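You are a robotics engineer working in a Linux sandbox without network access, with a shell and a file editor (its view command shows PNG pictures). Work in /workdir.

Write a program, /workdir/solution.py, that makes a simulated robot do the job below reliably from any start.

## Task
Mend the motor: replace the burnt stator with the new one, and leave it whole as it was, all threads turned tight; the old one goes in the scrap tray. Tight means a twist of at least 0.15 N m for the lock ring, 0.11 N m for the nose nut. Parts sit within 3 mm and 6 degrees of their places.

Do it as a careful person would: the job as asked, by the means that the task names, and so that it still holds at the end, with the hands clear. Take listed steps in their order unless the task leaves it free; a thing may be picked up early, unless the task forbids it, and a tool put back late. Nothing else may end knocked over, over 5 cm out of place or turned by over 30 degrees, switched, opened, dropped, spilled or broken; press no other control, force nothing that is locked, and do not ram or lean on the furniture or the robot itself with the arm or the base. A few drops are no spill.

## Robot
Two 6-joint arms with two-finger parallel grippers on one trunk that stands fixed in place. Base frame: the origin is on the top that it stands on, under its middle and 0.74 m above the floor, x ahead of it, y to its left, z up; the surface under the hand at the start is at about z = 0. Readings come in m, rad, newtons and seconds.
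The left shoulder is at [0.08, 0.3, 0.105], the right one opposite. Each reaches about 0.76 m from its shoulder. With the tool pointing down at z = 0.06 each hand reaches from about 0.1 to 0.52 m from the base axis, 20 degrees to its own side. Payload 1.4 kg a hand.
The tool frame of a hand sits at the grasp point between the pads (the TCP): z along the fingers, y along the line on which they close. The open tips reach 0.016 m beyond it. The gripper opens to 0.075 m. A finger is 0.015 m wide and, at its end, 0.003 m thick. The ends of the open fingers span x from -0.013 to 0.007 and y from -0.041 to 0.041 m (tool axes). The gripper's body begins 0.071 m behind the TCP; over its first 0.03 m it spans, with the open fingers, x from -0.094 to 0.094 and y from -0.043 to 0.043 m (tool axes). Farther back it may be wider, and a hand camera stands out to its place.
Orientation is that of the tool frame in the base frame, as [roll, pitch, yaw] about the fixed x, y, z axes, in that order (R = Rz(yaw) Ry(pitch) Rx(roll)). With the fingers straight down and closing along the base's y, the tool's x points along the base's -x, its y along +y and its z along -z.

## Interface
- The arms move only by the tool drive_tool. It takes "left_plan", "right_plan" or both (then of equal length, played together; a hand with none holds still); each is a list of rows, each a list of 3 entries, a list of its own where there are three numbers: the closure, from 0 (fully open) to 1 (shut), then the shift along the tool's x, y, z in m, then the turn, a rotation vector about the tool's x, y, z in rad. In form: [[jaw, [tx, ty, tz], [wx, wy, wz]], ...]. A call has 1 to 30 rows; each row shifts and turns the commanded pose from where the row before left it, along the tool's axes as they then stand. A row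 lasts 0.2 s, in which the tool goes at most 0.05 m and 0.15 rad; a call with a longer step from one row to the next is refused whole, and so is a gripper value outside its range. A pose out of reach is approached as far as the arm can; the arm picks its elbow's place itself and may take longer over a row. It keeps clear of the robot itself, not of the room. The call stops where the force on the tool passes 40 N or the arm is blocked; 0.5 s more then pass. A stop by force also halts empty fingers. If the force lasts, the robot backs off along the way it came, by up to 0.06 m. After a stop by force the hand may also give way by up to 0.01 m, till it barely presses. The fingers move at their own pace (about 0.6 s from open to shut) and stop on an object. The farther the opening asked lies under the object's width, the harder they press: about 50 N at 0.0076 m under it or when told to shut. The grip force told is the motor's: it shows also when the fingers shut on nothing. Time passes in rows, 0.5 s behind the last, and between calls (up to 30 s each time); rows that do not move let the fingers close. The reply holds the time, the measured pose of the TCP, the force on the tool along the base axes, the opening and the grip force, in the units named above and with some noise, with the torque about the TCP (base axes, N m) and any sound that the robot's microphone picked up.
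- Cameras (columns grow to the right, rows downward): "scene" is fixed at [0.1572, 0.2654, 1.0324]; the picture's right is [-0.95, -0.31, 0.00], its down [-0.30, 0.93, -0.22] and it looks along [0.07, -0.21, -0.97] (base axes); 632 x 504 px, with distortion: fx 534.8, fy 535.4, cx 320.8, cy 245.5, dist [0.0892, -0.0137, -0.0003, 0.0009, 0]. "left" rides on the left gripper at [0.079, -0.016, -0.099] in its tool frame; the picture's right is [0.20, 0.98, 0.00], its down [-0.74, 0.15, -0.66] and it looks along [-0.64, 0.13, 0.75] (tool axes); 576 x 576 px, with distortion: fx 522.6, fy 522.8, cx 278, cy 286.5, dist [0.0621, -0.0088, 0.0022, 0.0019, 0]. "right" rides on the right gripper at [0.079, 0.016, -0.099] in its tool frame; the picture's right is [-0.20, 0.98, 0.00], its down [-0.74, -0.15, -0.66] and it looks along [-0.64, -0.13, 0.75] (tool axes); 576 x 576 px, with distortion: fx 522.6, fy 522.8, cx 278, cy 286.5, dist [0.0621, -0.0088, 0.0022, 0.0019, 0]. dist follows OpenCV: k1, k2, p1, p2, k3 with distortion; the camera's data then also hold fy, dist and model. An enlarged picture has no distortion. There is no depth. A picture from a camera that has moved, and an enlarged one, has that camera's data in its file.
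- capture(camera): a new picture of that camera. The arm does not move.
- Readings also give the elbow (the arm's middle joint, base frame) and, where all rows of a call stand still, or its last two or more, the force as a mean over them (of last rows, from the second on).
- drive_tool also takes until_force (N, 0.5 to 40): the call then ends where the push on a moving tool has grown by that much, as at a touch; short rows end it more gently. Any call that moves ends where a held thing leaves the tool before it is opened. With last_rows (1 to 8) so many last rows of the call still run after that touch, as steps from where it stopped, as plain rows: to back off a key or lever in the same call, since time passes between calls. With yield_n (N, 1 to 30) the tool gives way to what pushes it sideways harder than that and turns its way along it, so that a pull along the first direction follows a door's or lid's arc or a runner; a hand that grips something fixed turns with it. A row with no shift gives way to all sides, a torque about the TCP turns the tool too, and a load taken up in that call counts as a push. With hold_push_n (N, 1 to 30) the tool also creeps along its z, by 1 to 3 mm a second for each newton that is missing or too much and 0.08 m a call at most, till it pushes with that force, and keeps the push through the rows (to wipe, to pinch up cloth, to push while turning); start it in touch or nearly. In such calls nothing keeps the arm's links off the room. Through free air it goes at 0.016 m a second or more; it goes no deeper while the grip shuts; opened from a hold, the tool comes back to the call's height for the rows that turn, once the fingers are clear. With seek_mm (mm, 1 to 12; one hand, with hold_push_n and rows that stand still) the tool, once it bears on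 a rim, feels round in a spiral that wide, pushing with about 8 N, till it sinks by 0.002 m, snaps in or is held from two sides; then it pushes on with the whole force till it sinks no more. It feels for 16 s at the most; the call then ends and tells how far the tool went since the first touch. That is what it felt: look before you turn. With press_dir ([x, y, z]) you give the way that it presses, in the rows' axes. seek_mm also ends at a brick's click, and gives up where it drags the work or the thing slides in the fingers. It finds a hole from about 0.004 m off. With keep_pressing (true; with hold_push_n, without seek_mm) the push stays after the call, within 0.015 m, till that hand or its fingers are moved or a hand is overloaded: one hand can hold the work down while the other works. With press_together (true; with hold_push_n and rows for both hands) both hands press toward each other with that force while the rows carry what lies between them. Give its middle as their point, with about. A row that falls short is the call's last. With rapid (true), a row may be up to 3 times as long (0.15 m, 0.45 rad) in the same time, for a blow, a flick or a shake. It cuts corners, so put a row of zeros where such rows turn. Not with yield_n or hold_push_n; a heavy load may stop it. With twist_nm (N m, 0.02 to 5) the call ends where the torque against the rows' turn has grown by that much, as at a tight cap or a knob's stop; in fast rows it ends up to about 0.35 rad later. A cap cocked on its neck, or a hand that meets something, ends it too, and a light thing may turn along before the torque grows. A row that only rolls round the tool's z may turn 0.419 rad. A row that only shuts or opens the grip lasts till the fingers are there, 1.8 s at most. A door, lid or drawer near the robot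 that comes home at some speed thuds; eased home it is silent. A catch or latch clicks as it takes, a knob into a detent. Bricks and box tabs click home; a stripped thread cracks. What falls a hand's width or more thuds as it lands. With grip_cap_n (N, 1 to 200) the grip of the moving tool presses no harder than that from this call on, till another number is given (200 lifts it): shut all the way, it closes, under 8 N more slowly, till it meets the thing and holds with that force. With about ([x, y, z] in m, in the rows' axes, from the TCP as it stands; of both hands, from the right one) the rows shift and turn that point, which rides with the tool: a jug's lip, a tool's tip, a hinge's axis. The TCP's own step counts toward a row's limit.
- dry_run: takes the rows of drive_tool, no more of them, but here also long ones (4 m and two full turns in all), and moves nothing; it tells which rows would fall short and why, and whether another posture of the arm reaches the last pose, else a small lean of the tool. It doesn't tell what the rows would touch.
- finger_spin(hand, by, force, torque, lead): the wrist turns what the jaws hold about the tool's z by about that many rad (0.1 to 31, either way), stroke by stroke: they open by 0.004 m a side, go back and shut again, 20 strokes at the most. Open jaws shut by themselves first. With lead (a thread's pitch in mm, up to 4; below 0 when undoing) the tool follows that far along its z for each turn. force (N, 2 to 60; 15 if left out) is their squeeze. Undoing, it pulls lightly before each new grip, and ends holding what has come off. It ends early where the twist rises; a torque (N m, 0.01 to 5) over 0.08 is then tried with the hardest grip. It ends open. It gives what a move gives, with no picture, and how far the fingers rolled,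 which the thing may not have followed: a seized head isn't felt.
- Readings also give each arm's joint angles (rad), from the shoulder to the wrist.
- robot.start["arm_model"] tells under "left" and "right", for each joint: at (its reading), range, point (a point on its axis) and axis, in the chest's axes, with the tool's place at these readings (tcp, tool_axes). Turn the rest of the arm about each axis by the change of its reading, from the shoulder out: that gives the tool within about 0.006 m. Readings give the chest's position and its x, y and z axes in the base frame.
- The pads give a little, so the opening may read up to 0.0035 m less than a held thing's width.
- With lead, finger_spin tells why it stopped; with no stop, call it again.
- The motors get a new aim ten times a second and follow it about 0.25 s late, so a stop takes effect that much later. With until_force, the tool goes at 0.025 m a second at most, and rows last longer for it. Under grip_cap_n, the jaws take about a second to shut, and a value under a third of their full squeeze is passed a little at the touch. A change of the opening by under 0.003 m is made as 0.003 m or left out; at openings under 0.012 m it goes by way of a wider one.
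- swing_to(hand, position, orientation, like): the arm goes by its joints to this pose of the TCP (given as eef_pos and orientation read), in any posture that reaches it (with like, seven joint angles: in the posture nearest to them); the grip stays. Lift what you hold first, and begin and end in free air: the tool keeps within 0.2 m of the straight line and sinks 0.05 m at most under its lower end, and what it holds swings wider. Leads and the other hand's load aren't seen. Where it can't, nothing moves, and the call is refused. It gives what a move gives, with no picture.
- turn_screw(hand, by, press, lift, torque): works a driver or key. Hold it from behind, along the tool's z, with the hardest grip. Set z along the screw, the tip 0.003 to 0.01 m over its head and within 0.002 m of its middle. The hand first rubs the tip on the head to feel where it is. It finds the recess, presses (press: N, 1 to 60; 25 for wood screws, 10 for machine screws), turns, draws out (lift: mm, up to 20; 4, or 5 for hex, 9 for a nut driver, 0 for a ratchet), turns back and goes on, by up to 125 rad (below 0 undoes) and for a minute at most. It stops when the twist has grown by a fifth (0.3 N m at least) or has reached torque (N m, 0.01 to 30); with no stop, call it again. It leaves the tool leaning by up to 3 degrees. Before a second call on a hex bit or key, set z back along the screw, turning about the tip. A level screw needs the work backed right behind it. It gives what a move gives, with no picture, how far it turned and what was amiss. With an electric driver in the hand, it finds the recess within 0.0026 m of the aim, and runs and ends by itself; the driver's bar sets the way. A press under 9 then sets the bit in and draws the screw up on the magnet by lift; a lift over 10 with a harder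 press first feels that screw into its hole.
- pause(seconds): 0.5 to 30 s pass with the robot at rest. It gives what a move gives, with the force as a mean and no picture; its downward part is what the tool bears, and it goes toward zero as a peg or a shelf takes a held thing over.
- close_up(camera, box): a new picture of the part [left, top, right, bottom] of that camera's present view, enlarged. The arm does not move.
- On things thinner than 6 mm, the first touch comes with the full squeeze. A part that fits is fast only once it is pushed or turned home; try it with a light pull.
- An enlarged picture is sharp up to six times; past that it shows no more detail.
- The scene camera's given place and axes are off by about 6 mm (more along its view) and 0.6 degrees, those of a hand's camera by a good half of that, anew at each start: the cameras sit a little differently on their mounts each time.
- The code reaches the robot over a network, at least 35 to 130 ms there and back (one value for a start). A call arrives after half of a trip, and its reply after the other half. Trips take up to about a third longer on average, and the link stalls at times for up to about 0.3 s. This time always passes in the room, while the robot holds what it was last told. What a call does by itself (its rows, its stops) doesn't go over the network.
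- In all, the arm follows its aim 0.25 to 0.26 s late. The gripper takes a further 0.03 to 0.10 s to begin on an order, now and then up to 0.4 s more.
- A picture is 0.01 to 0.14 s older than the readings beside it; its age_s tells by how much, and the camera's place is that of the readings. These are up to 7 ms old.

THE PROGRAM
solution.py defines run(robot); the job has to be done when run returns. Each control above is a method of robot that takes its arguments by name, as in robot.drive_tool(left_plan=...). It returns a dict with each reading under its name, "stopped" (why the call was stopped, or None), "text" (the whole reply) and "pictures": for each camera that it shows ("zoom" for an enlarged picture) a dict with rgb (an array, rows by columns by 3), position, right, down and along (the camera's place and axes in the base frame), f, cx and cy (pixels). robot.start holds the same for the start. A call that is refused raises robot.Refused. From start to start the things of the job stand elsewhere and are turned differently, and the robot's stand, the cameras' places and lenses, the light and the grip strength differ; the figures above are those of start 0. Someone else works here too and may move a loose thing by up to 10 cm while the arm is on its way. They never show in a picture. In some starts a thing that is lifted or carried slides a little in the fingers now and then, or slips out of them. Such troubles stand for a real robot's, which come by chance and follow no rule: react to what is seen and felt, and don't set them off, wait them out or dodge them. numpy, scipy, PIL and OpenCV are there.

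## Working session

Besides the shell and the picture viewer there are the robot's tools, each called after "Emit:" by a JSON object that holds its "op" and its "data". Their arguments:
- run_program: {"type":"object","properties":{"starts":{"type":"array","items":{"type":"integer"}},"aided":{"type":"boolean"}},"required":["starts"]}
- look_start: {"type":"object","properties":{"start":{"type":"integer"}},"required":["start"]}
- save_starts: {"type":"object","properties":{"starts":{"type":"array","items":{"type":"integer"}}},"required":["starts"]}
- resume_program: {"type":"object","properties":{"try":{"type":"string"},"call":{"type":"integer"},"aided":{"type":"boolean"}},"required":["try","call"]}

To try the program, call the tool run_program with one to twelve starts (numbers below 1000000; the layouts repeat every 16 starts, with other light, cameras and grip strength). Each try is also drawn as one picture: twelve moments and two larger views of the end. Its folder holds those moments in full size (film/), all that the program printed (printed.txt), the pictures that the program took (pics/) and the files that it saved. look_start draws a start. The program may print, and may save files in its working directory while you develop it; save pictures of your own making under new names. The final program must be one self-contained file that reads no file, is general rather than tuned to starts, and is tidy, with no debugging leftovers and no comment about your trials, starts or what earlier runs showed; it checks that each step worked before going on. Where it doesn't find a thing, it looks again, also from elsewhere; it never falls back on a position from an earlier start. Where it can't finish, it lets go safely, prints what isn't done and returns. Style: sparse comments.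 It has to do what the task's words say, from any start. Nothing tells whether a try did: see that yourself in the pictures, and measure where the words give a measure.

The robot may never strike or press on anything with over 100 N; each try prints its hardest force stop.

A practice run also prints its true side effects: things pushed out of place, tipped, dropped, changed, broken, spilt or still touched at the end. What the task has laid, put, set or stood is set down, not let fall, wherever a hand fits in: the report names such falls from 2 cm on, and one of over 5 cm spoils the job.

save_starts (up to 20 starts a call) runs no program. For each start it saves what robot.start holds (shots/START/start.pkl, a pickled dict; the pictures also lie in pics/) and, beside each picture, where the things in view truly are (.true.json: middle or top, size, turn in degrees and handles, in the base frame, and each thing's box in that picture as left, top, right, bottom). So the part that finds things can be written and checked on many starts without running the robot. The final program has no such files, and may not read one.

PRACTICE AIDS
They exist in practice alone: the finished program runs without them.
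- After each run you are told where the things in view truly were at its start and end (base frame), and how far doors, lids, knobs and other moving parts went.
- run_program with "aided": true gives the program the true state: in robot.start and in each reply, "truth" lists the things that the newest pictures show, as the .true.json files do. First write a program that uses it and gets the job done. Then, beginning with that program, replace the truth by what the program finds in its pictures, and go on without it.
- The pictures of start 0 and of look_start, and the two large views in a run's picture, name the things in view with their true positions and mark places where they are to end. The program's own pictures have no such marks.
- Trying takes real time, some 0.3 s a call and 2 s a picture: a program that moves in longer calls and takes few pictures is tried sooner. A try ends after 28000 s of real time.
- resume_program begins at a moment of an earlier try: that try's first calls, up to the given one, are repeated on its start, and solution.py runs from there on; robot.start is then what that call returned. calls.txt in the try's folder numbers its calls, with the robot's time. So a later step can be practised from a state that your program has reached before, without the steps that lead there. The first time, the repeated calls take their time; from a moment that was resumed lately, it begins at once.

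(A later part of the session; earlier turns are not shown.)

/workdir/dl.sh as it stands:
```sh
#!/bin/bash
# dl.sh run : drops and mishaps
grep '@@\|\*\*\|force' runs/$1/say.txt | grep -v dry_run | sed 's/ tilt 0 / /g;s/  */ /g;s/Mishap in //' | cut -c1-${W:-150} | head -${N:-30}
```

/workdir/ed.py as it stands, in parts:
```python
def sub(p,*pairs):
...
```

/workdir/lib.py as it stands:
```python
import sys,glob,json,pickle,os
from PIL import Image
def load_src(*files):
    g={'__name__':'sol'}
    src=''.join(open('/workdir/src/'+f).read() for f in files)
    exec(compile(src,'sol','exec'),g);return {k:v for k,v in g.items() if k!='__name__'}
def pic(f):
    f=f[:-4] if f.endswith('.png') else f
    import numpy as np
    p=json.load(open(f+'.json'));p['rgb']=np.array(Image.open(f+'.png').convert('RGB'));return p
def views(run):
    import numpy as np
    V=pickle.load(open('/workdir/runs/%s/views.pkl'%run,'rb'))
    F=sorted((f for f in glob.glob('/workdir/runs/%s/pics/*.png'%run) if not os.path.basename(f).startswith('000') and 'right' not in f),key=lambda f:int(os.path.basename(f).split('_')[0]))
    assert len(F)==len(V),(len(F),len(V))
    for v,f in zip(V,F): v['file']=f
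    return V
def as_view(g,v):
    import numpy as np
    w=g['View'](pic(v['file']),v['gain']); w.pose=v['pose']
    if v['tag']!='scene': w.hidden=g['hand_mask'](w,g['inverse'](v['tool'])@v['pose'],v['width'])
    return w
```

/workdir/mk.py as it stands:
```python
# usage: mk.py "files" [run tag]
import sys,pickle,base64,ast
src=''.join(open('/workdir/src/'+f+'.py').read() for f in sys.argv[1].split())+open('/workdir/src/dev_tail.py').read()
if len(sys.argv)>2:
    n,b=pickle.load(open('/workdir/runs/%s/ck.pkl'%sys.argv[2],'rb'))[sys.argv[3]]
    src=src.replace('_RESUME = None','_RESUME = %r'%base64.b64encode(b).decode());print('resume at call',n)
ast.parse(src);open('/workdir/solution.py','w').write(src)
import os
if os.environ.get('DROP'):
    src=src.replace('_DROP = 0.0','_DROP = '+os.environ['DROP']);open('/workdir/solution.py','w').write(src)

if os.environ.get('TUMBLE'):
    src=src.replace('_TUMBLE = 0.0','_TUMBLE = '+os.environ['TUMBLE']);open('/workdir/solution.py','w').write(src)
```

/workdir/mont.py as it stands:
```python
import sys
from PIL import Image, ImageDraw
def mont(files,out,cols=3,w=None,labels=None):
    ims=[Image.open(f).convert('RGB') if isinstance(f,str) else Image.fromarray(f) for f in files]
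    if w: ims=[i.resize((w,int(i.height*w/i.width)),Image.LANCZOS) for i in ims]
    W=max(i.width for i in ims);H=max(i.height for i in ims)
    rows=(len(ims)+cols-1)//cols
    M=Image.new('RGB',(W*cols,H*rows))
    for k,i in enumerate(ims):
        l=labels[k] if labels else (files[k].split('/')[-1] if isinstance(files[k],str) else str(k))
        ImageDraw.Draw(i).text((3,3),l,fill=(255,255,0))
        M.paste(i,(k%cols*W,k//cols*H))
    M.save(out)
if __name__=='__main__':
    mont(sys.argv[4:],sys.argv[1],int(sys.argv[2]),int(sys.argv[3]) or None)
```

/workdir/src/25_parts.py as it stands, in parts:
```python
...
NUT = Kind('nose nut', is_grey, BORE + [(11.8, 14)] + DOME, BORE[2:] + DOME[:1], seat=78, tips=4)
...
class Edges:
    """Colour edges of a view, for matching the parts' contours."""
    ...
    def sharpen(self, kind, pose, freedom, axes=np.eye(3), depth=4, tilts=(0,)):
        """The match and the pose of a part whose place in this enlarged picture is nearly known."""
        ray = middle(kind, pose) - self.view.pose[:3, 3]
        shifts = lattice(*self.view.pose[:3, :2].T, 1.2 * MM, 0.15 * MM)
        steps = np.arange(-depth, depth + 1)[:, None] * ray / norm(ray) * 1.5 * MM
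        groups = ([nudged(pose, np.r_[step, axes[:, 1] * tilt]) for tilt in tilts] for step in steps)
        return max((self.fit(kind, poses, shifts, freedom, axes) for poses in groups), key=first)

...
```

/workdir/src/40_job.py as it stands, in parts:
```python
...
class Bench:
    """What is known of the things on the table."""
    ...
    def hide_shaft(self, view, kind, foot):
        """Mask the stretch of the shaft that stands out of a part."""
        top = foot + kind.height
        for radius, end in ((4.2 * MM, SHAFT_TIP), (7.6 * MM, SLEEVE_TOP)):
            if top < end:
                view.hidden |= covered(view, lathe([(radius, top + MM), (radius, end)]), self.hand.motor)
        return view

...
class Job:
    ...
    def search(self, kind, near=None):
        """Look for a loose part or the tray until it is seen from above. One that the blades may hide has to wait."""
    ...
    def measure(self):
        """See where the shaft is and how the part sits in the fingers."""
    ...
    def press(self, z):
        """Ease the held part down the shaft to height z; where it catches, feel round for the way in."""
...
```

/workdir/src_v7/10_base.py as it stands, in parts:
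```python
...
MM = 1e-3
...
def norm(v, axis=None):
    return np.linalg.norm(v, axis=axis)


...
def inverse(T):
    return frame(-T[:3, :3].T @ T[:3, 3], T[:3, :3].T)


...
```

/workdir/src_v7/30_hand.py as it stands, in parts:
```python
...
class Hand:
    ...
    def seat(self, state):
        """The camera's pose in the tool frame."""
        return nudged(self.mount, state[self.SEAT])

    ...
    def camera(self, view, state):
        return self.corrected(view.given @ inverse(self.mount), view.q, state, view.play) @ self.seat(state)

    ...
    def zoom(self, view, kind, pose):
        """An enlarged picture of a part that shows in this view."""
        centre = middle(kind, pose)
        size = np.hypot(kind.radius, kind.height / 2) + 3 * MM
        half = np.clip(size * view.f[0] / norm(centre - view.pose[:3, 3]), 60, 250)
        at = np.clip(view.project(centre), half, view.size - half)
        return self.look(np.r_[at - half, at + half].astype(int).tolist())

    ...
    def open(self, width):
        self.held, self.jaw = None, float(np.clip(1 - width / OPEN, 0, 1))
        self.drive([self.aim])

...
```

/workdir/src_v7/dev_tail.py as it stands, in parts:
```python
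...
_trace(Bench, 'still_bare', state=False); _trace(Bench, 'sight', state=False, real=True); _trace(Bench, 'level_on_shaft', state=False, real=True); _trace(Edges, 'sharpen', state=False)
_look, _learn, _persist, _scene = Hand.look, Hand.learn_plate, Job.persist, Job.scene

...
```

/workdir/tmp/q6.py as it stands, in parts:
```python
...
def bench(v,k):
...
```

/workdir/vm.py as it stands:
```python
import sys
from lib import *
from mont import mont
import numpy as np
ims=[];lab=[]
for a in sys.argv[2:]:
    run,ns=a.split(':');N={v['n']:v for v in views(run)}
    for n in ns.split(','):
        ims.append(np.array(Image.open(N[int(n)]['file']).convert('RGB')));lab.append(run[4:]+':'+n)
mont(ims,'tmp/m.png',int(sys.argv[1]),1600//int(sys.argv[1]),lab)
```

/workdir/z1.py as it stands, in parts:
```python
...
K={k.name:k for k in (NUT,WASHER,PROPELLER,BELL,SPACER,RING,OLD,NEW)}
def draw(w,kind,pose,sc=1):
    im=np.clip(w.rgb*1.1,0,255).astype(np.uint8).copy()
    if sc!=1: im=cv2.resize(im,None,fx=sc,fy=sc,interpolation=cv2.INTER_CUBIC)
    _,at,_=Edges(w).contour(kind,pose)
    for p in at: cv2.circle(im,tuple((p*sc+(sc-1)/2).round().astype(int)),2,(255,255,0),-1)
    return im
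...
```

```bash
cd /workdir; cat > tmp/q9.py <<'E'
import glob,re,collections,numpy as np
D=collections.defaultdict(list)
for f in sorted(glob.glob('runs/03[0-9]_*/say.txt')):
    L=open(f).read().split('\n');last=None
    for i,l in enumerate(L):
        h=re.search(r'hold\[\s*([-\d.]+)\s+([-\d.]+)\s+([-\d.]+)\s*\] ([-\d.]+)',l)
        if 'measure()' in l and last is not None and h:
            m=re.search(r'sharpen\((\w+) .*-> \(([\d.]+)',L[i-1])
            if m:
                d=np.array(h.groups(),float)-last
                nxt=next((x for x in L[i+1:i+12] if 'Mishap' in x or 'press(' in x or 'twirl' in x),'')
                D[m[1]].append((round(float(m[2]),2),d.round(1).tolist(),f[5:-8].replace('start',''),l.split()[0],'FAIL' if 'Mishap' in nxt else ''))
        if h: last=np.array(h.groups(),float)
for k,v in D.items():
    v.sort();a=np.array([x[0] for x in v]);print(k,len(a),np.percentile(a,[5,25,50,75]).round(2),'fails',sum(x[-1]=='FAIL' for x in v))
    for x in v[:4]: print('   ',*x)
E
python3 tmp/q9.py; python3 vm.py 4 039_start151:518,519 039_start133:702,703
```

```text
stator 120 [0.55 0.58 0.61 0.63] fails 10
    0.5 [0.1, -0.6, 0.1, 0.6] 030_83 #333 
    0.51 [0.2, 0.7, -0.4, 0.2] 031_106 #344 
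    0.53 [-0.8, -0.1, -0.2, -0.4] 031_100 #365 
    0.53 [-0.6, 0.1, 1.9, 1.4] 034_102 #376 
ring 154 [0.72 0.82 0.88 0.91] fails 0
    0.51 [-0.1, 1.3, 3.5, -1.6] 039_129 #389 
    0.66 [0.0, -0.4, -0.4, -0.6] 038_124 #354 
    0.66 [0.3, 0.8, -1.4, -0.2] 039_132 #527 
    0.67 [0.3, 0.5, 0.0, 0.2] 038_124 #358 
spacer 58 [0.78 0.92 0.95 0.97] fails 4
    0.35 [-3.6, 0.0, 6.6, -4.1] 039_151 #519 FAIL
    0.64 [0.8, -0.4, 2.3, -2.0] 034_117 #493 
    0.77 [-0.5, 0.8, -1.5, -0.3] 038_124 #454 
    0.78 [-0.1, -0.3, 1.4, -0.2] 038_124 #440 FAIL
bell 124 [0.59 0.81 0.85 0.87] fails 18
    0.57 [0.3, -1.0, 0.5, 0.0] 039_130 #813 FAIL
    0.58 [-0.4, 0.6, 0.0, 0.0] 039_130 #809 FAIL
    0.58 [0.4, 0.0, 0.7, -0.1] 039_130 #697 FAIL
    0.58 [0.6, 0.2, -0.2, 0.0] 039_130 #755 FAIL
propeller 55 [0.76 0.79 0.84 0.86] fails 0
    0.7 [-3.9, -0.3, 2.6, -1.0] 031_107 #538 
    0.74 [0.4, -0.2, -0.9, 0.0] 034_107 #553 
    0.75 [0.5, 0.0, 0.6, -0.1] 039_151 #618 
    0.77 [-0.6, 0.1, -0.1, -0.2] 030_80 #494 
washer 54 [0.87 0.9  0.92 0.93] fails 2
    0.43 [3.5, 0.1, -0.3, -5.6] 039_133 #703 FAIL
    0.85 [1.0, -0.5, -0.4, -0.2] 038_121 #595 
    0.86 [0.3, 0.1, -0.4, -0.3] 038_124 #538 
    0.87 [0.5, -0.3, -0.2, -0.2] 038_121 #681 
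nut 61 [0.41 0.51 0.57 0.61] fails 0
    0.29 [0.0, 0.0, 0.0, 0.0] 039_131 #670 
    0.36 [0.4, -0.3, -0.1, 2.2] 031_107 #689 
    0.37 [0.2, -0.3, -1.9, -3.6] 034_110 #1363 
    0.41 [-0.5, -0.5, -0.6, -0.7] 034_115 #1173 
```

View /workdir/tmp/m.png

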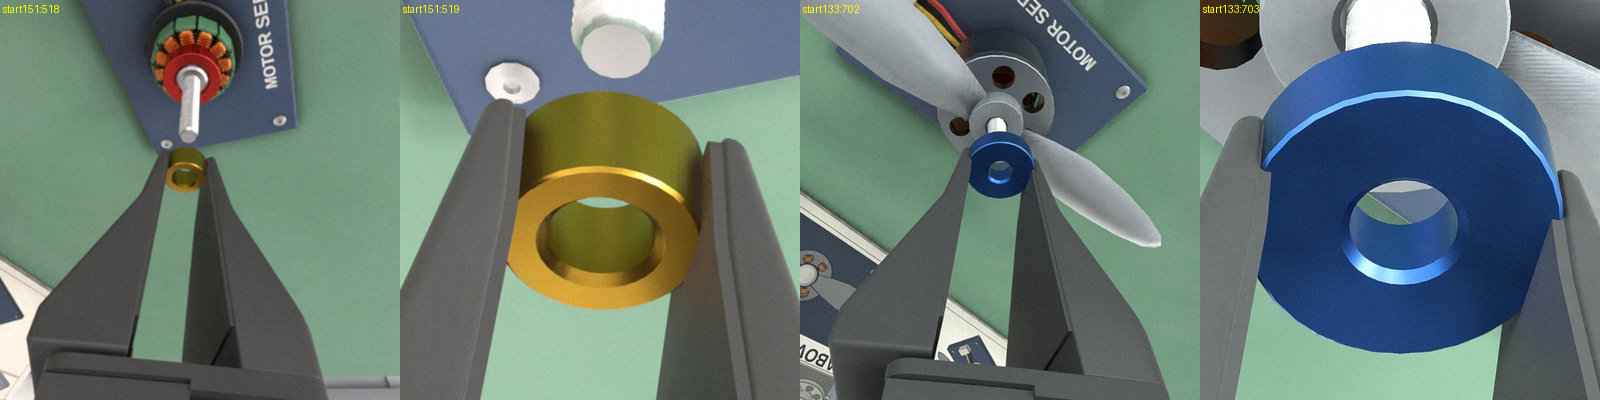

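```bash
cd /workdir; cat z1.py | head -30; grep -n "def _keepview" -A16 src/dev_tail.py
```

```text
from lib import *
import numpy as np
from mont import mont
g=load_src('10_base.py','20_plate.py','25_parts.py','30_hand.py','40_job.py');globals().update(g)
np.set_printoptions(linewidth=220,suppress=True,precision=2)
K={k.name:k for k in (NUT,WASHER,PROPELLER,BELL,SPACER,RING,OLD,NEW)}
def draw(w,kind,pose,sc=1):
    im=np.clip(w.rgb*1.1,0,255).astype(np.uint8).copy()
    if sc!=1: im=cv2.resize(im,None,fx=sc,fy=sc,interpolation=cv2.INTER_CUBIC)
    _,at,_=Edges(w).contour(kind,pose)
    for p in at: cv2.circle(im,tuple((p*sc+(sc-1)/2).round().astype(int)),2,(255,255,0),-1)
    return im
if __name__=='__main__':
    V={v['n']:v for v in views(sys.argv[1])};ims=[]
    for n in map(int,sys.argv[2:]):
        v=V[n];w=as_view(g,v);k=K[v['name']];print(n,w.size,w.f,v['part'][:3,3]*1e3)
        ims.append(draw(w,k,flat(v['motor'][:2,3],0,k.seat)))
    mont(ims,'tmp/m.png',3,560)
112:def _keepview(h, v, tag):
113-    v.rec = dict(n=_P[0].n, tag=tag, name=_J[0].todo[0][1].name if _J[0].todo else None, gain=v.gain, f=v.f, c=v.c, k=v.k, pose=v.pose, given=v.given, q=h.q, play=h.swivel - h.q[0], tool=h.pose, motor=h.motor, width=h.width, hold=h.hold if h.held else None, truth=dict(_P[0].truth))
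114-    _VIEWS.append(v.rec); return v
115-
116-
117-def _learn2(h, v, *a, **kw):
118-    before = h.pose; ok = _learn(h, v, *a, **kw); d = gap(h.pose, before)
119-    v.rec.update(pose=v.pose, tool=h.pose, motor=h.motor)
120-    if not ok or kw or norm(d[:3]) > 1.2 * MM: say('plate', ok, d * ([1e3] * 3 + [57.3] * 3), h.state[h.MOTOR] * [1e3, 1e3, 57.3])
121-    return ok
122-
123-
124-def _persist2(job, step, kind):
125-    checkpoint(job.todo[0][0].split()[1] + '_' + kind.name.split()[-1], job)
126-    return _persist(job, step, kind)
127-
128-
```

```bash
cd /workdir; cat > tmp/q10.py <<'E'
import sys; sys.path.insert(0,'/workdir')
from z1 import *
import time
class H: pass
for a in sys.argv[1:]:
    r,n=a.split(':');v={v['n']:v for v in views(r)}[int(n)]
    h=H();h.motor=v['motor'];b=Bench(h);kind=K[v['name']];w=as_view(g,v)
    prior=v['tool']@v['hold'];axes=v['tool'][:3,:3];free=kind is not NUT
    freedom = [2 * MM if free else 0.2 * MM, MM, 2 * MM, 0.01, 0.03, 0.01]
    e=Edges(b.hide_shaft(w,kind,prior[2,3]))
    for nm,p in (('coarse',v['part']),('prior',prior)):
        t=time.time();m,q=e.sharpen(kind,p,freedom,axes,4*free,np.arange(-3,4)*0.025)
        f=lambda P:((inverse(v['tool'])@P)[:3,3]*1e3).round(1)
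        print(a,kind.name,nm,f(p),'->',round(m,2),f(q),'%.1fs'%(time.time()-t))
E
python3 tmp/q10.py 039_start151:519 039_start133:703 039_start129:389 034_start117:493 039_start131:670 031_start107:689
```

```text
039_start151:519 brass spacer coarse [ 0.2  0.7 20. ] -> 0.41 [-3.1  0.2 25.6] 0.5s
039_start151:519 brass spacer prior [ 1.2 -0.  18.1] -> 0.46 [-2.  -0.3 24.2] 0.5s
039_start133:703 propeller washer coarse [ 2.7  0.2 17. ] -> 0.44 [ 4.3  0.1 16.9] 0.6s
039_start133:703 propeller washer prior [ 0.7 -0.  17.2] -> 0.39 [ 3.7  0.4 12.5] 0.6s
039_start129:389 lock ring coarse [ 1.6  0.8 17.9] -> 0.47 [ 0.6  2.  21.4] 0.7s
039_start129:389 lock ring prior [ 1.4  0.5 17.1] -> 0.32 [ 5.4  1.1 12.7] 0.8s
034_start117:493 brass spacer coarse [-0.   0.2 19.1] -> 0.89 [ 2.3 -0.6 18.7] 0.6s
034_start117:493 brass spacer prior [ 0.5  0.  17.5] -> 0.32 [ 4.8 -1.3 12.7] 0.6s
039_start131:670 nose nut coarse [-1.2  0.7 20.7] -> 0.32 [-1.8 -0.1 20.5] 0.1s
039_start131:670 nose nut prior [-0.6 -0.  17.1] -> 0.52 [-1.1 -1.4 17. ] 0.1s
031_start107:689 nose nut coarse [ 2.  -0.2 16.2] -> 0.48 [ 2.1 -0.4 16. ] 0.1s
031_start107:689 nose nut prior [ 1.6 -0.  16.6] -> 0.46 [ 1.6 -0.2 16.7] 0.0s
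```

```bash
cd /workdir; cat > tmp/q11.py <<'E'
import sys; sys.path.insert(0,'/workdir')
from z1 import *
ims=[]
for a in sys.argv[1:]:
    r,n=a.split(':');V={v['n']:v for v in views(r)};v=V[int(n)];u=V[int(n)-1]
    print(a,[((inverse(x['tool'])@x['pose'])[:3,3]*1e3).round(2) for x in (u,v)],((v['given']-u['given'])[:3,3]*1e3).round(2))
    kind=K[v['name']];w=as_view(g,v)
    ims.append(draw(w,kind,v['part']))
mont(ims,'tmp/m.png',4,400)
E
python3 tmp/q11.py 039_start151:519 039_start133:703 039_start129:389 034_start117:493
```

```text
039_start151:519 [array([ 81.38, -13.81, -97.09]), array([ 81.52, -15.37, -96.33])] [-0.7 -1.4 -0.8]
039_start133:703 [array([ 79.32, -18.56, -96.69]), array([ 80.  , -18.47, -95.07])] [-0.7  0.2 -1.6]
039_start129:389 [array([ 79.3 , -12.15, -99.87]), array([ 80.55, -11.13, -98.64])] [-1.  -1.3 -1.2]
034_start117:493 [array([  77.2 ,  -14.61, -100.99]), array([ 77.9 , -15.23, -99.65])] [-0.9 -0.4 -1.3]
```

View /workdir/tmp/m.png

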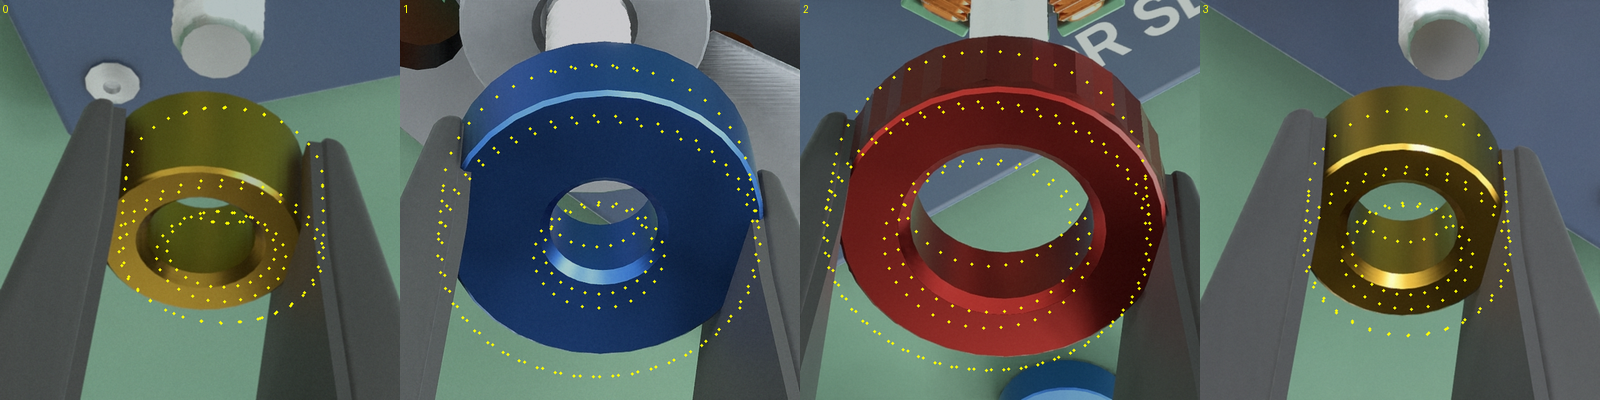

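```bash
cd /workdir; cat > tmp/q12.py <<'E'
import sys,glob,pickle,collections; sys.path.insert(0,'/workdir')
import numpy as np
from scipy.spatial.transform import Rotation as Ro
D=collections.defaultdict(list)
for f in sorted(glob.glob('runs/039_*/log.pkl')):
    L=pickle.load(open(f,'rb'));V={v['n']:v for v in pickle.load(open(f.replace('log','views'),'rb'))}
    P={i:np.array(rep['left_eef_pos'])*1e3 for i,name,kw,rep in L if 'left_eef_pos' in rep}
    N={i:name for i,name,kw,rep in L}
    for n,v in V.items():
        if n in P and n-1 in P and v['tag']!='scene':
            D[v['tag']].append(np.linalg.norm(P[n]-P[n-1]))
            if v['tag']=='zoom_measure': D['rot'].append(np.degrees(Ro.from_matrix(v['given'][:3,:3].T@V[n-1]['given'][:3,:3]).magnitude()))
for k,v in D.items(): print(k,len(v),np.percentile(v,[50,75,90,97,100]).round(2))
print([ (name,sorted(rep)) for i,name,kw,rep in L if name=='capture'][3])
E
python3 tmp/q12.py
```

```text
('capture', ['pictures', 'stopped', 'taken', 'text', 'truth'])
```

```bash
cd /workdir; cat > tmp/q12.py <<'E'
import sys,glob,pickle,collections; sys.path.insert(0,'/workdir')
import numpy as np
from scipy.spatial.transform import Rotation as Ro
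D=collections.defaultdict(list)
def T(rep):
    t=np.eye(4);t[:3,:3]=Ro.from_euler('xyz',rep['left_orientation']).as_matrix();t[:3,3]=rep['left_eef_pos'];return t
for f in sorted(glob.glob('runs/039_*/log.pkl')):
    L=pickle.load(open(f,'rb'));V={v['n']:v for v in pickle.load(open(f.replace('log','views'),'rb'))}
    P={i:T(rep) for i,name,kw,rep in L if 'left_eef_pos' in rep}
    M={n:np.linalg.inv(P[n-1])@v['given'] for n,v in V.items() if n-1 in P and v['tag']!='scene'}
    m=np.median([x[:3,3] for x in M.values()],0)
    for n,v in V.items():
        if n in M: D[v['tag']].append(np.linalg.norm(M[n][:3,3]-m)*1e3)
        if v['tag'].startswith('zoom') and n-1 in V:
            D[v['tag']].append(np.linalg.norm((v['given']-V[n-1]['given'])[:3,3])*1e3)
            D['rot'].append(np.degrees(Ro.from_matrix(v['given'][:3,:3].T@V[n-1]['given'][:3,:3]).magnitude()))
for k,v in D.items(): print(k,len(v),np.percentile(v,[50,75,90,97,100]).round(2))
E
python3 tmp/q12.py
```

```text
sweep 105 [0.73 0.92 1.11 1.34 1.71]
watch 137 [0.69 0.92 1.14 1.34 1.87]
zoom__zoom2 301 [0.14 0.32 0.66 1.06 2.03]
rot 301 [0.03 0.06 0.12 0.19 0.32]
inspect 156 [0.67 0.85 1.09 1.32 1.69]
grasp 380 [0.91 1.12 1.37 1.59 2.88]
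park 128 [0.69 1.06 1.28 1.61 2.22]
set_down 110 [0.75 1.02 1.24 1.56 1.93]
scrap 12 [0.72 0.91 1.28 1.33 1.34]
pick 256 [0.74 1.01 1.34 1.57 2.05]
measure 147 [0.62 0.83 1.08 1.32 1.78]
```

```bash
cd /workdir; cat >> tmp/q12.py <<'E'
print()
for n in sorted(M)[20:44]:
    d=P[n-1][:3,:3]@(M[n][:3,3]-m)*1e3
    prev=max(i for i in P if i<n-1)
    last=[kw for i,name,kw,rep in L if i==n-1][0].get('left_plan',[[0,[0,0,0]]])
    print(n,V[n]['tag'],d.round(2),'last row',(P[n-1][:3,:3]@np.array(last[-1][1])*1e3).round(0),len(last))
E
python3 tmp/q12.py | tail -24
```

```text
112 grasp [ 0.5  -1.87  0.45] last row [0. 0. 0.] 12
121 grasp [ 0.81 -0.64  0.01] last row [0. 0. 0.] 12
130 grasp [ 0.61 -0.41 -0.  ] last row [0. 0. 0.] 12
139 grasp [ 0.49 -0.5   0.09] last row [0. 0. 0.] 12
148 grasp [ 0.68 -0.34 -0.07] last row [0. 0. 0.] 12
157 grasp [ 0.6  -0.15 -0.19] last row [0. 0. 0.] 12
166 park [ 0.08 -0.1  -0.21] last row [  0.   0. -24.] 9
173 set_down [-0.34  0.36  0.71] last row [-5. -3. 22.] 2
175 inspect [ 0.14 -0.29  0.11] last row [ -1.   1. -32.] 16
184 park [-0.85 -0.95 -0.82] last row [  0.   0. -33.] 8
191 set_down [-0.31 -0.15 -0.1 ] last row [-5. -0. 29.] 1
193 inspect [-0.43 -0.63 -0.69] last row [  0.   0. -20.] 10
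202 park [-0.31 -0.43  0.14] last row [  0.   0. -23.] 10
209 set_down [-0.38 -0.56  0.11] last row [-4. -4. 30.] 1
212 inspect [ 0.41  0.23 -1.11] last row [ -0.   0. -26.] 17
221 park [ 0.11 -0.2   0.17] last row [  0.  -0. -30.] 11
228 set_down [-0.2  -0.   -0.12] last row [-4.  4. 28.] 2
231 inspect [-0.35 -1.06 -0.28] last row [ -0.   0. -28.] 12
240 park [ 0.23  0.17 -0.12] last row [  0.  -0. -24.] 9
246 set_down [ 0.04 -0.14  0.12] last row [-3.  3. 29.] 1
249 inspect [ 0.56  0.55 -0.58] last row [  0.   0. -33.] 9
251 grasp [ 0.71 -0.8  -0.04] last row [0. 0. 0.] 10
260 grasp [ 0.45 -1.54 -0.23] last row [0. 0. 0.] 17
269 grasp [ 0.32 -1.22  0.15] last row [0. 0. 0.] 17
```

```bash
cd /workdir; cat > tmp/e_meas.py <<'E'
import sys; sys.path.insert(0,'/workdir')
from ed import sub
sub('40_job',"""        tool, foot = hand.pose, hand.foot
        pose, axes, edges""","""        tool, foot = view.pose @ inverse(hand.seat(hand.state)), hand.foot
        pose, axes, edges""",
"""        edges = Edges(self.bench.hide_shaft(hand.zoom(view, kind, pose), kind, foot))
""","""        close = hand.zoom(view, kind, pose)
        # The arm may still be settling, but the part goes with the camera.
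        close.pose = view.pose
        edges = Edges(self.bench.hide_shaft(close, kind, foot))
""")
E
python3 tmp/e_meas.py; ./clean.sh
sed -i "s/w=as_view(g,v)$/w=as_view(g,v);w.pose={x['n']:x for x in views(r)}[int(n)-1]['pose']/" tmp/q10.py; python3 tmp/q10.py 039_start151:519 039_start133:703 039_start129:389 034_start117:493 039_start131:670 031_start107:689 | grep coarse
sed -i "s/^Hand.learn_plate, Job.persist/Hand.learn_plate, Job.persist/" src/dev_tail.py; grep -n "_trace\|for _name\|for name" src/dev_tail.py | head -8 | cut -c1-260
```

```text
1973 lines; over 120: 0 over 130: 0 max 120
039_start151:519 brass spacer coarse [ 0.2  0.7 20. ] -> 0.97 [ 1.2  0.6 18.6] 0.5s
039_start133:703 propeller washer coarse [ 2.7  0.2 17. ] -> 0.93 [ 2.4  0.3 17.2] 0.7s
039_start129:389 lock ring coarse [ 1.6  0.8 17.9] -> 0.84 [ 2.3  0.8 17. ] 0.8s
034_start117:493 brass spacer coarse [-0.   0.2 19.1] -> 0.92 [ 1.3  0.1 17.1] 0.6s
039_start131:670 nose nut coarse [-1.2  0.7 20.7] -> 0.34 [-1.8 -0.1 20.7] 0.1s
031_start107:689 nose nut coarse [ 2.  -0.2 16.2] -> 0.45 [ 2.3 -0.2 16.2] 0.0s
86:def _trace(cls, name, enter=False, state=True, real=False):
104:for _n in 'make_room survey take_off put_on recover search fetch pick park scrap offer unscrew screw_on retire'.split(): _trace(Job, _n, True)
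105:for _n in 'twirl comes_away measure press tighten set_down'.split(): _trace(Job, _n)
106:_trace(Job, 'study', state=False, real=True)
107:_trace(Hand, 'shut'); _trace(Hand, 'feel_round'); _trace(Hand, 'learn_seat', state=False)
108:_trace(Bench, 'still_bare', state=False); _trace(Bench, 'sight', state=False, real=True); _trace(Bench, 'level_on_shaft', state=False, real=True); _trace(Edges, 'sharpen', state=False)
```

```bash
cd /workdir; TUMBLE=0.35 python3 mk.py "10_base 20_plate 25_parts 30_hand 40_job"; python3 -c "import ast;ast.parse(open('solution.py').read())"
```

```text
(no output)
```

Emit:
{"op": "run_program", "data": {"starts": [119,183,199,130,136,137,138,139,140,141,142,144], "aided": true}}

```text
start 119: the program ran to its end; ended at 1243 s after 1081 calls; force stops 0; side effects: none; picture: runs/040_start119/film.png
truly, at the start (base frame, m): new stator middle [0.433, -0.046, 0.007], turned 9.0 degrees; rotor bell middle [0.45, 0.09, 0.041], turned 180.0 degrees; long propeller middle [0.45, 0.09, 0.065], turned -180.0 degrees; propeller washer middle [0.45, 0.09, 0.074], turned -180.0 degrees; nose nut middle [0.45, 0.09, 0.091], turned 180.0 degrees; burnt stator middle [0.45, 0.09, 0.029], turned -180.0 degrees; scrap tray top [0.22, 0.01, 0.004], turned -180.0 degrees; leaflet middle [0.557, -0.281, 0.133], turned -175.0 degrees; scrap tray middle [0.22, 0.01, 0.013], turned -180.0 degrees
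truly, at the end (base frame, m): new stator middle [0.45, 0.09, 0.029], turned 23.0 degrees; rotor bell middle [0.45, 0.09, 0.041], turned 132.0 degrees; long propeller middle [0.45, 0.09, 0.065], turned -180.0 degrees; propeller washer middle [0.45, 0.09, 0.074], turned -40.0 degrees; lock ring middle [0.45, 0.09, 0.04], turned 117.0 degrees; nose nut middle [0.45, 0.09, 0.091], turned -92.0 degrees; burnt stator middle [0.223, 0.012, 0.011], turned 136.0 degrees; scrap tray top [0.22, 0.01, 0.004], turned 180.0 degrees; leaflet middle [0.557, -0.281, 0.133], turned -175.0 degrees; scrap tray middle [0.22, 0.01, 0.013], turned 180.0 degrees

start 183: the program ran to its end; ended at 1102 s after 803 calls; force stops 0; side effects: none; picture: runs/040_start183/film.png
truly, at the start (base frame, m): new stator middle [0.433, -0.046, 0.007], turned 9.0 degrees; rotor bell middle [0.45, 0.09, 0.041], turned 180.0 degrees; long propeller middle [0.45, 0.09, 0.065], turned -180.0 degrees; propeller washer middle [0.45, 0.09, 0.074], turned -180.0 degrees; nose nut middle [0.45, 0.09, 0.091], turned 180.0 degrees; burnt stator middle [0.45, 0.09, 0.029], turned -180.0 degrees; scrap tray top [0.22, 0.01, 0.004], turned -180.0 degrees; leaflet middle [0.557, -0.281, 0.133], turned -175.0 degrees; scrap tray middle [0.22, 0.01, 0.013], turned -180.0 degrees
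truly, at the end (base frame, m): new stator middle [0.45, 0.09, 0.029], turned 23.0 degrees; rotor bell middle [0.45, 0.09, 0.041], turned -161.0 degrees; long propeller middle [0.45, 0.09, 0.065], turned -179.0 degrees; propeller washer middle [0.45, 0.09, 0.074], turned -118.0 degrees; lock ring middle [0.45, 0.09, 0.04], turned 114.0 degrees; nose nut middle [0.45, 0.09, 0.091], turned -39.0 degrees; burnt stator middle [0.228, 0.01, 0.011], turned 126.0 degrees; scrap tray top [0.22, 0.01, 0.004], turned -180.0 degrees; leaflet middle [0.557, -0.281, 0.133], turned -175.0 degrees; scrap tray middle [0.22, 0.01, 0.013], turned -180.0 degrees

start 199: the program ran to its end; ended at 1101 s after 637 calls; force stops 0; side effects: svc ring on the floor; picture: runs/040_start199/film.png
truly, at the start (base frame, m): new stator middle [0.433, -0.046, 0.007], turned 9.0 degrees; rotor bell middle [0.45, 0.09, 0.041], turned 180.0 degrees; long propeller middle [0.45, 0.09, 0.065], turned -180.0 degrees; propeller washer middle [0.45, 0.09, 0.074], turned -180.0 degrees; nose nut middle [0.45, 0.09, 0.091], turned 180.0 degrees; burnt stator middle [0.45, 0.09, 0.029], turned -180.0 degrees; scrap tray top [0.22, 0.01, 0.004], turned -180.0 degrees; leaflet middle [0.557, -0.281, 0.133], turned -175.0 degrees; scrap tray middle [0.22, 0.01, 0.013], turned -180.0 degrees
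truly, at the end (base frame, m): new stator middle [0.433, -0.046, 0.007], turned 9.0 degrees; brass spacer middle [0.263, 0.214, 0.005], turned 179.0 degrees; rotor bell middle [0.221, 0.151, 0.018], turned -159.0 degrees; long propeller middle [0.327, 0.206, 0.005], turned -108.0 degrees; propeller washer middle [0.416, 0.256, 0.004], turned -129.0 degrees; nose nut middle [0.381, 0.19, 0.013], turned -51.0 degrees; burnt stator middle [0.45, 0.09, 0.029], turned -180.0 degrees; scrap tray top [0.22, 0.01, 0.004], turned -180.0 degrees; leaflet middle [0.557, -0.281, 0.133], turned -175.0 degrees; scrap tray middle [0.22, 0.01, 0.013], turned -180.0 degrees
Stopped: the lock ring cannot be found. Not done: take off the lock ring, take off the burnt stator, lay out the nose nut, lay out the propeller washer, lay out the propeller, lay out the rotor bell, lay out the brass spacer, lay out the lock ring, put on the new stator, put on the lock ring, put on the brass spacer, put on the rotor bell, put on the propeller, put on the propeller washer, put on the nose nut.

start 130: the program ran to its end; ended at 1482 s after 830 calls; force stops 0; side effects: svc ring on the floor; picture: runs/040_start130/film.png
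truly, at the start (base frame, m): new stator middle [0.197, 0.255, 0.007], turned 24.0 degrees; rotor bell middle [0.361, 0.205, 0.041], turned -135.0 degrees; long propeller middle [0.361, 0.205, 0.065], turned -135.0 degrees; propeller washer middle [0.361, 0.205, 0.074], turned -135.0 degrees; nose nut middle [0.361, 0.205, 0.091], turned -135.0 degrees; burnt stator middle [0.361, 0.205, 0.029], turned -135.0 degrees; scrap tray top [0.291, 0.025, 0.004], turned 115.0 degrees; scrap tray middle [0.291, 0.025, 0.013], turned 115.0 degrees; leaflet middle [0.608, -0.011, 0.133], turned -128.0 degrees
truly, at the end (base frame, m): new stator middle [0.36, 0.205, 0.029], turned -179.0 degrees; rotor bell middle [0.187, 0.134, 0.018], turned -145.0 degrees; long propeller middle [0.379, 0.394, 0.005], turned -51.0 degrees; propeller washer middle [0.315, 0.318, 0.004], turned -86.0 degrees; lock ring middle [-0.582, 0.667, -0.735], turned 60.0 degrees; nose nut middle [0.277, 0.269, 0.013], turned -97.0 degrees; burnt stator middle [0.287, 0.022, 0.011], turned -90.0 degrees; scrap tray top [0.291, 0.025, 0.004], turned 115.0 degrees; scrap tray middle [0.291, 0.025, 0.013], turned 115.0 degrees; leaflet middle [0.608, -0.011, 0.133], turned -128.0 degrees
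Stopped: the lock ring cannot be found. Not done: put on the lock ring, put on the brass spacer, put on the rotor bell, put on the propeller, put on the propeller washer, put on the nose nut.

start 136: the program ran to its end; ended at 2000 s after 1006 calls; force stops 0; side effects: none; picture: runs/040_start136/film.png
truly, at the start (base frame, m): new stator middle [0.188, 0.022, 0.007], turned -106.0 degrees; rotor bell middle [0.325, 0.099, 0.041], turned -135.0 degrees; long propeller middle [0.325, 0.099, 0.065], turned -135.0 degrees; propeller washer middle [0.325, 0.099, 0.074], turned -135.0 degrees; lock ring middle [0.325, 0.099, 0.04], turned -135.0 degrees; nose nut middle [0.325, 0.099, 0.091], turned -135.0 degrees; burnt stator middle [0.325, 0.099, 0.029], turned -135.0 degrees; scrap tray top [0.219, -0.12, 0.004], turned -135.0 degrees; scrap tray middle [0.219, -0.12, 0.013], turned -135.0 degrees; leaflet middle [0.579, -0.121, 0.133], turned -137.0 degrees
truly, at the end (base frame, m): new stator middle [0.325, 0.099, 0.029], turned -5.0 degrees; brass spacer middle [0.272, 0.184, 0.005], turned -109.0 degrees; rotor bell middle [0.416, 0.349, 0.018], turned -9.0 degrees; long propeller middle [0.313, 0.307, 0.005], turned -74.0 degrees; propeller washer middle [0.213, 0.168, 0.004], turned -138.0 degrees; lock ring middle [0.325, 0.099, 0.041], turned -78.0 degrees; nose nut middle [0.441, 0.24, 0.013], turned -37.0 degrees; burnt stator middle [0.215, -0.119, 0.011], turned -157.0 degrees; scrap tray top [0.219, -0.12, 0.004], turned -135.0 degrees; scrap tray middle [0.219, -0.12, 0.013], turned -135.0 degrees; leaflet middle [0.579, -0.121, 0.133], turned -137.0 degrees
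sp
    hand.move(*poses, swing=0.3, rest=1, rapid=True)
    ~~~~~~~~~^^^^^^^^^^^^^^^^^^^^^^^^^^^^^^^^^^^^^^^
  File "solution.py", line 995, in move
    self.drive(aims, **options)
    ~~~~~~~~~~^^^^^^^^^^^^^^^^^
  File "solution.py", line 969, in drive
    reply = self.take(self.robot.drive_tool(left_plan=self.rows(part), **options))
                      ~~~~~~~~~~~~~~~~~~~~~^^^^^^^^^^^^^^^^^^^^^^^^^^^^^^^^^^^^^^
  File "solution.py", line 2032, in g
    if s.clock > 2000: raise RuntimeError('dev time cap')
                       ^^^^^^^^^^^^^^^^^^^^^^^^^^^^^^^^^^
RuntimeError: dev time cap

start 137: the program ran to its end; ended at 2002 s after 1843 calls; force stops 0; side effects: none; picture: runs/040_start137/film.png
truly, at the start (base frame, m): new stator middle [0.399, 0.135, 0.007], turned -145.0 degrees; rotor bell middle [0.29, 0.134, 0.041], turned -135.0 degrees; long propeller middle [0.29, 0.134, 0.065], turned -135.0 degrees; propeller washer middle [0.29, 0.134, 0.074], turned -135.0 degrees; nose nut middle [0.29, 0.134, 0.091], turned -135.0 degrees; burnt stator middle [0.29, 0.134, 0.029], turned -135.0 degrees; scrap tray top [0.184, -0.085, 0.004], turned -135.0 degrees; leaflet middle [0.464, -0.159, 0.133], turned -123.0 degrees; scrap tray middle [0.184, -0.085, 0.013], turned -135.0 degrees
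truly, at the end (base frame, m): new stator middle [0.29, 0.134, 0.029], turned -155.0 degrees; rotor bell middle [0.29, 0.135, 0.041], turned -137.0 degrees; long propeller middle [0.29, 0.134, 0.065], turned -135.0 degrees; propeller washer middle [0.29, 0.134, 0.074], turned -135.0 degrees; nose nut middle [0.112, 0.234, 0.011], turned -134.0 degrees; burnt stator middle [0.185, -0.081, 0.011], turned -148.0 degrees; scrap tray top [0.184, -0.085, 0.004], turned -135.0 degrees; leaflet middle [0.464, -0.159, 0.133], turned -123.0 degrees; scrap tray middle [0.184, -0.085, 0.013], turned -135.0 degrees
(h, _look(h, box), _sys._getframe(1).f_code.co_name if not box else 'zoom_' + _sys._getframe(2).f_code.co_name)
                                                 ~~~~~^^^^^^^^
  File "solution.py", line 895, in look
    reply = self.robot.close_up(camera='left', box=box) if box else self.robot.capture(camera='left')
                                                                    ~~~~~~~~~~~~~~~~~~^^^^^^^^^^^^^^^
  File "solution.py", line 2032, in g
    if s.clock > 2000: raise RuntimeError('dev time cap')
                       ^^^^^^^^^^^^^^^^^^^^^^^^^^^^^^^^^^
RuntimeError: dev time cap

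start 138: the program ran to its end; ended at 1202 s after 797 calls; force stops 0; side effects: none; picture: runs/040_start138/film.png
truly, at the start (base frame, m): new stator middle [0.332, 0.006, 0.007], turned 94.0 degrees; rotor bell middle [0.29, 0.134, 0.041], turned -135.0 degrees; long propeller middle [0.29, 0.134, 0.065], turned -135.0 degrees; propeller washer middle [0.29, 0.134, 0.074], turned -135.0 degrees; nose nut middle [0.29, 0.134, 0.091], turned -135.0 degrees; scrap tray top [0.184, -0.085, 0.004], turned -135.0 degrees; leaflet middle [0.528, -0.07, 0.133], turned -147.0 degrees; scrap tray middle [0.184, -0.085, 0.013], turned -135.0 degrees
truly, at the end (base frame, m): new stator middle [0.29, 0.134, 0.029], turned -123.0 degrees; rotor bell middle [0.29, 0.134, 0.041], turned -137.0 degrees; long propeller middle [0.29, 0.134, 0.065], turned -134.0 degrees; propeller washer middle [0.29, 0.134, 0.074], turned -137.0 degrees; lock ring middle [0.29, 0.134, 0.04], turned -87.0 degrees; nose nut middle [0.29, 0.134, 0.091], turned -51.0 degrees; burnt stator middle [0.188, -0.083, 0.011], turned -138.0 degrees; scrap tray top [0.184, -0.085, 0.004], turned -135.0 degrees; leaflet middle [0.528, -0.07, 0.133], turned -147.0 degrees; scrap tray middle [0.184, -0.085, 0.013], turned -135.0 degrees

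start 139: the program ran to its end; ended at 1207 s after 884 calls; force stops 0; side effects: none; picture: runs/040_start139/film.png
truly, at the start (base frame, m): new stator middle [0.168, -0.03, 0.007], turned -83.0 degrees; rotor bell middle [0.325, 0.099, 0.041], turned -135.0 degrees; long propeller middle [0.325, 0.099, 0.065], turned -135.0 degrees; propeller washer middle [0.325, 0.099, 0.074], turned -135.0 degrees; lock ring middle [0.325, 0.099, 0.04], turned -135.0 degrees; nose nut middle [0.325, 0.099, 0.091], turned -135.0 degrees; burnt stator middle [0.325, 0.099, 0.029], turned -135.0 degrees; scrap tray top [0.219, -0.12, 0.004], turned -135.0 degrees; scrap tray middle [0.219, -0.12, 0.013], turned -135.0 degrees; leaflet middle [0.586, 0.026, 0.133], turned -123.0 degrees
truly, at the end (base frame, m): new stator middle [0.325, 0.099, 0.029], turned -61.0 degrees; rotor bell middle [0.325, 0.099, 0.041], turned 176.0 degrees; long propeller middle [0.325, 0.098, 0.065], turned -133.0 degrees; propeller washer middle [0.326, 0.099, 0.074], turned -148.0 degrees; lock ring middle [0.325, 0.099, 0.04], turned -42.0 degrees; nose nut middle [0.325, 0.099, 0.091], turned -51.0 degrees; burnt stator middle [0.226, -0.117, 0.011], turned -145.0 degrees; scrap tray top [0.219, -0.12, 0.004], turned -135.0 degrees; scrap tray middle [0.219, -0.12, 0.013], turned -135.0 degrees; leaflet middle [0.586, 0.026, 0.133], turned -123.0 degrees

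start 140: the program ran to its end; ended at 1163 s after 838 calls; force stops 0; side effects: none; picture: runs/040_start140/film.png
truly, at the start (base frame, m): new stator middle [0.437, 0.031, 0.007], turned 36.0 degrees; rotor bell middle [0.361, 0.134, 0.041], turned -135.0 degrees; long propeller middle [0.361, 0.134, 0.065], turned -135.0 degrees; propeller washer middle [0.361, 0.134, 0.074], turned -135.0 degrees; nose nut middle [0.361, 0.134, 0.091], turned -135.0 degrees; burnt stator middle [0.361, 0.134, 0.029], turned -135.0 degrees; scrap tray top [0.235, -0.044, 0.004], turned -59.0 degrees; leaflet middle [0.598, -0.192, 0.133], turned -134.0 degrees; scrap tray middle [0.235, -0.044, 0.013], turned -59.0 degrees
truly, at the end (base frame, m): new stator middle [0.361, 0.135, 0.029], turned 25.0 degrees; rotor bell middle [0.36, 0.134, 0.041], turned -49.0 degrees; long propeller middle [0.36, 0.135, 0.065], turned -134.0 degrees; propeller washer middle [0.361, 0.135, 0.074], turned -9.0 degrees; lock ring middle [0.361, 0.134, 0.04], turned -66.0 degrees; nose nut middle [0.361, 0.134, 0.091], turned -64.0 degrees; burnt stator middle [0.239, -0.041, 0.011], turned 124.0 degrees; scrap tray top [0.235, -0.044, 0.004], turned -59.0 degrees; leaflet middle [0.598, -0.192, 0.133], turned -134.0 degrees; scrap tray middle [0.235, -0.044, 0.013], turned -59.0 degrees

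start 141: the program ran to its end; ended at 883 s after 649 calls; force stops 0; side effects: none; picture: runs/040_start141/film.png
truly, at the start (base frame, m): new stator middle [0.182, 0.245, 0.007], turned 115.0 degrees; rotor bell middle [0.29, 0.205, 0.041], turned -135.0 degrees; long propeller middle [0.29, 0.205, 0.065], turned -135.0 degrees; propeller washer middle [0.29, 0.205, 0.074], turned -135.0 degrees; nose nut middle [0.29, 0.205, 0.091], turned -135.0 degrees; burnt stator middle [0.29, 0.205, 0.029], turned -135.0 degrees; scrap tray top [0.184, -0.014, 0.004], turned -135.0 degrees; scrap tray middle [0.184, -0.014, 0.013], turned -135.0 degrees; leaflet middle [0.529, -0.014, 0.133], turned -126.0 degrees
truly, at the end (base frame, m): new stator middle [0.29, 0.205, 0.029], turned 170.0 degrees; rotor bell middle [0.29, 0.205, 0.041], turned -130.0 degrees; long propeller middle [0.29, 0.205, 0.065], turned -135.0 degrees; propeller washer middle [0.29, 0.205, 0.074], turned -131.0 degrees; lock ring middle [0.29, 0.205, 0.04], turned -84.0 degrees; nose nut middle [0.29, 0.205, 0.091], turned -75.0 degrees; burnt stator middle [0.181, -0.016, 0.011], turned -169.0 degrees; scrap tray top [0.184, -0.014, 0.004], turned -135.0 degrees; scrap tray middle [0.184, -0.014, 0.013], turned -135.0 degrees; leaflet middle [0.529, -0.014, 0.133], turned -126.0 degrees

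start 142: the program ran to its end; ended at 1192 s after 1004 calls; force stops 0; side effects: none; picture: runs/040_start142/film.png
truly, at the start (base frame, m): new stator middle [0.071, 0.055, 0.007], turned 179.0 degrees; rotor bell middle [0.325, 0.17, 0.041], turned -135.0 degrees; long propeller middle [0.325, 0.17, 0.065], turned -135.0 degrees; propeller washer middle [0.325, 0.17, 0.074], turned -135.0 degrees; nose nut middle [0.325, 0.17, 0.091], turned -135.0 degrees; scrap tray top [0.219, -0.049, 0.004], turned -135.0 degrees; scrap tray middle [0.219, -0.049, 0.013], turned -135.0 degrees; leaflet middle [0.603, 0.03, 0.133], turned -148.0 degrees
truly, at the end (base frame, m): new stator middle [0.325, 0.17, 0.029], turned 80.0 degrees; rotor bell middle [0.325, 0.17, 0.041], turned -135.0 degrees; long propeller middle [0.325, 0.17, 0.065], turned -136.0 degrees; propeller washer middle [0.325, 0.169, 0.074], turned -142.0 degrees; lock ring middle [0.325, 0.17, 0.04], turned 11.0 degrees; nose nut middle [0.325, 0.17, 0.091], turned -65.0 degrees; burnt stator middle [0.229, -0.029, 0.011], turned 134.0 degrees; scrap tray top [0.219, -0.05, 0.004], turned -135.0 degrees; scrap tray middle [0.219, -0.05, 0.013], turned -135.0 degrees; leaflet middle [0.603, 0.03, 0.133], turned -148.0 degrees

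start 144: the program ran to its end; ended at 1117 s after 777 calls; force stops 0; side effects: none; picture: runs/040_start144/film.png
truly, at the start (base frame, m): new stator middle [0.19, 0.178, 0.007], turned 155.0 degrees; rotor bell middle [0.325, 0.099, 0.041], turned -135.0 degrees; long propeller middle [0.325, 0.099, 0.065], turned -135.0 degrees; propeller washer middle [0.325, 0.099, 0.074], turned -135.0 degrees; lock ring middle [0.325, 0.099, 0.04], turned -135.0 degrees; nose nut middle [0.325, 0.099, 0.091], turned -135.0 degrees; burnt stator middle [0.325, 0.099, 0.029], turned -135.0 degrees; scrap tray top [0.168, -0.098, 0.004], turned -47.0 degrees; scrap tray middle [0.168, -0.098, 0.013], turned -47.0 degrees; leaflet middle [0.558, -0.138, 0.133], turned -121.0 degrees
truly, at the end (base frame, m): new stator middle [0.326, 0.099, 0.029], turned 162.0 degrees; rotor bell middle [0.325, 0.099, 0.041], turned 16.0 degrees; long propeller middle [0.325, 0.1, 0.065], turned -134.0 degrees; propeller washer middle [0.326, 0.099, 0.074], turned 141.0 degrees; lock ring middle [0.325, 0.099, 0.04], turned -124.0 degrees; nose nut middle [0.325, 0.099, 0.091], turned 90.0 degrees; burnt stator middle [0.164, -0.1, 0.011], turned 143.0 degrees; scrap tray top [0.168, -0.098, 0.004], turned -47.0 degrees; scrap tray middle [0.168, -0.098, 0.013], turned -47.0 degrees; leaflet middle [0.558, -0.138, 0.133], turned -121.0 degrees
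```

```bash
cd /workdir; for s in 199 130 136 137; do echo == $s; W=140 N=22 ./dl.sh 040_start$s | cut -d'|' -f1; done
```

```text
== 199
#212 t289 @@ DROP propeller washer lean 0.97 
#213 t290 ** park(washer): the part slipped out of the fingers 
#276 t358 @@ DROP rotor bell lean 1.03 
#277 t359 ** park(bell): the part slipped out of the fingers 
#386 t519 @@ DROP lock ring lean 1.08 
#387 t520 ** park(ring): the part slipped out of the fingers 
#635 t1082 ** Trouble in search(ring [417.5 353.4]): the lock ring cannot be found 
== 130
#133 t208 @@ DROP nose nut lean 1.03 
#134 t209 ** park(nut): the part slipped out of the fingers 
#276 t391 @@ DROP rotor bell lean 0.98 
#277 t393 ** park(bell): the part slipped out of the fingers 
#444 t633 @@ FLIP
#517 t728 ** screw_on(ring): the thread of the lock ring did not catch 
#531 t753 ** screw_on(ring): the thread of the lock ring did not catch 
#563 t789 ** park(ring): the part slipped out of the fingers 
#828 t1462 ** Trouble in search(ring [170.8 477. ]): the lock ring cannot be found 
== 136
#140 t214 @@ DROP nose nut lean 1.01 
#141 t216 ** park(nut): the part slipped out of the fingers 
#253 t397 @@ DROP rotor bell lean 1.07 
#254 t398 ** park(bell): the part slipped out of the fingers 
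#270 t439 ** pick(bell .): the rotor bell is not where it was 
#287 t483 ** search(bell [373.6 282.7]): stopped in row 6 (left hand): the arm was blocked; the commanded pose is now the measured one 
#779 t1711 @@ DROP lock ring lean 0.91 
#780 t1712 ** park(ring): the part slipped out of the fingers 
#882 t1826 ** screw_on(ring): the thread of the lock ring did not catch 
#896 t1850 ** screw_on(ring): the thread of the lock ring did not catch 
 r = f(self, *a, **kw)
 r = f(self, *a, **kw)
 self.drive(aims, **options)
 reply = self.take(self.robot.drive_tool(left_plan=self.rows(part), **options))
== 137
#136 t200 @@ DROP nose nut lean 1.08 
#137 t201 ** park(nut): the part slipped out of the fingers 
#300 t458 ** Short in pick(nut .): out of reach 
#510 t771 @@ DROP brass spacer lean 1.06 
#511 t772 ** park(spacer): the part slipped out of the fingers 
#1763 t1921 ** pick(nut .): the nose nut is not where it was 
#1799 t1951 ** Short in pick(nut .): out of reach 
 r = f(self, *a, **kw)
 r = f(self, *a, **kw)
```

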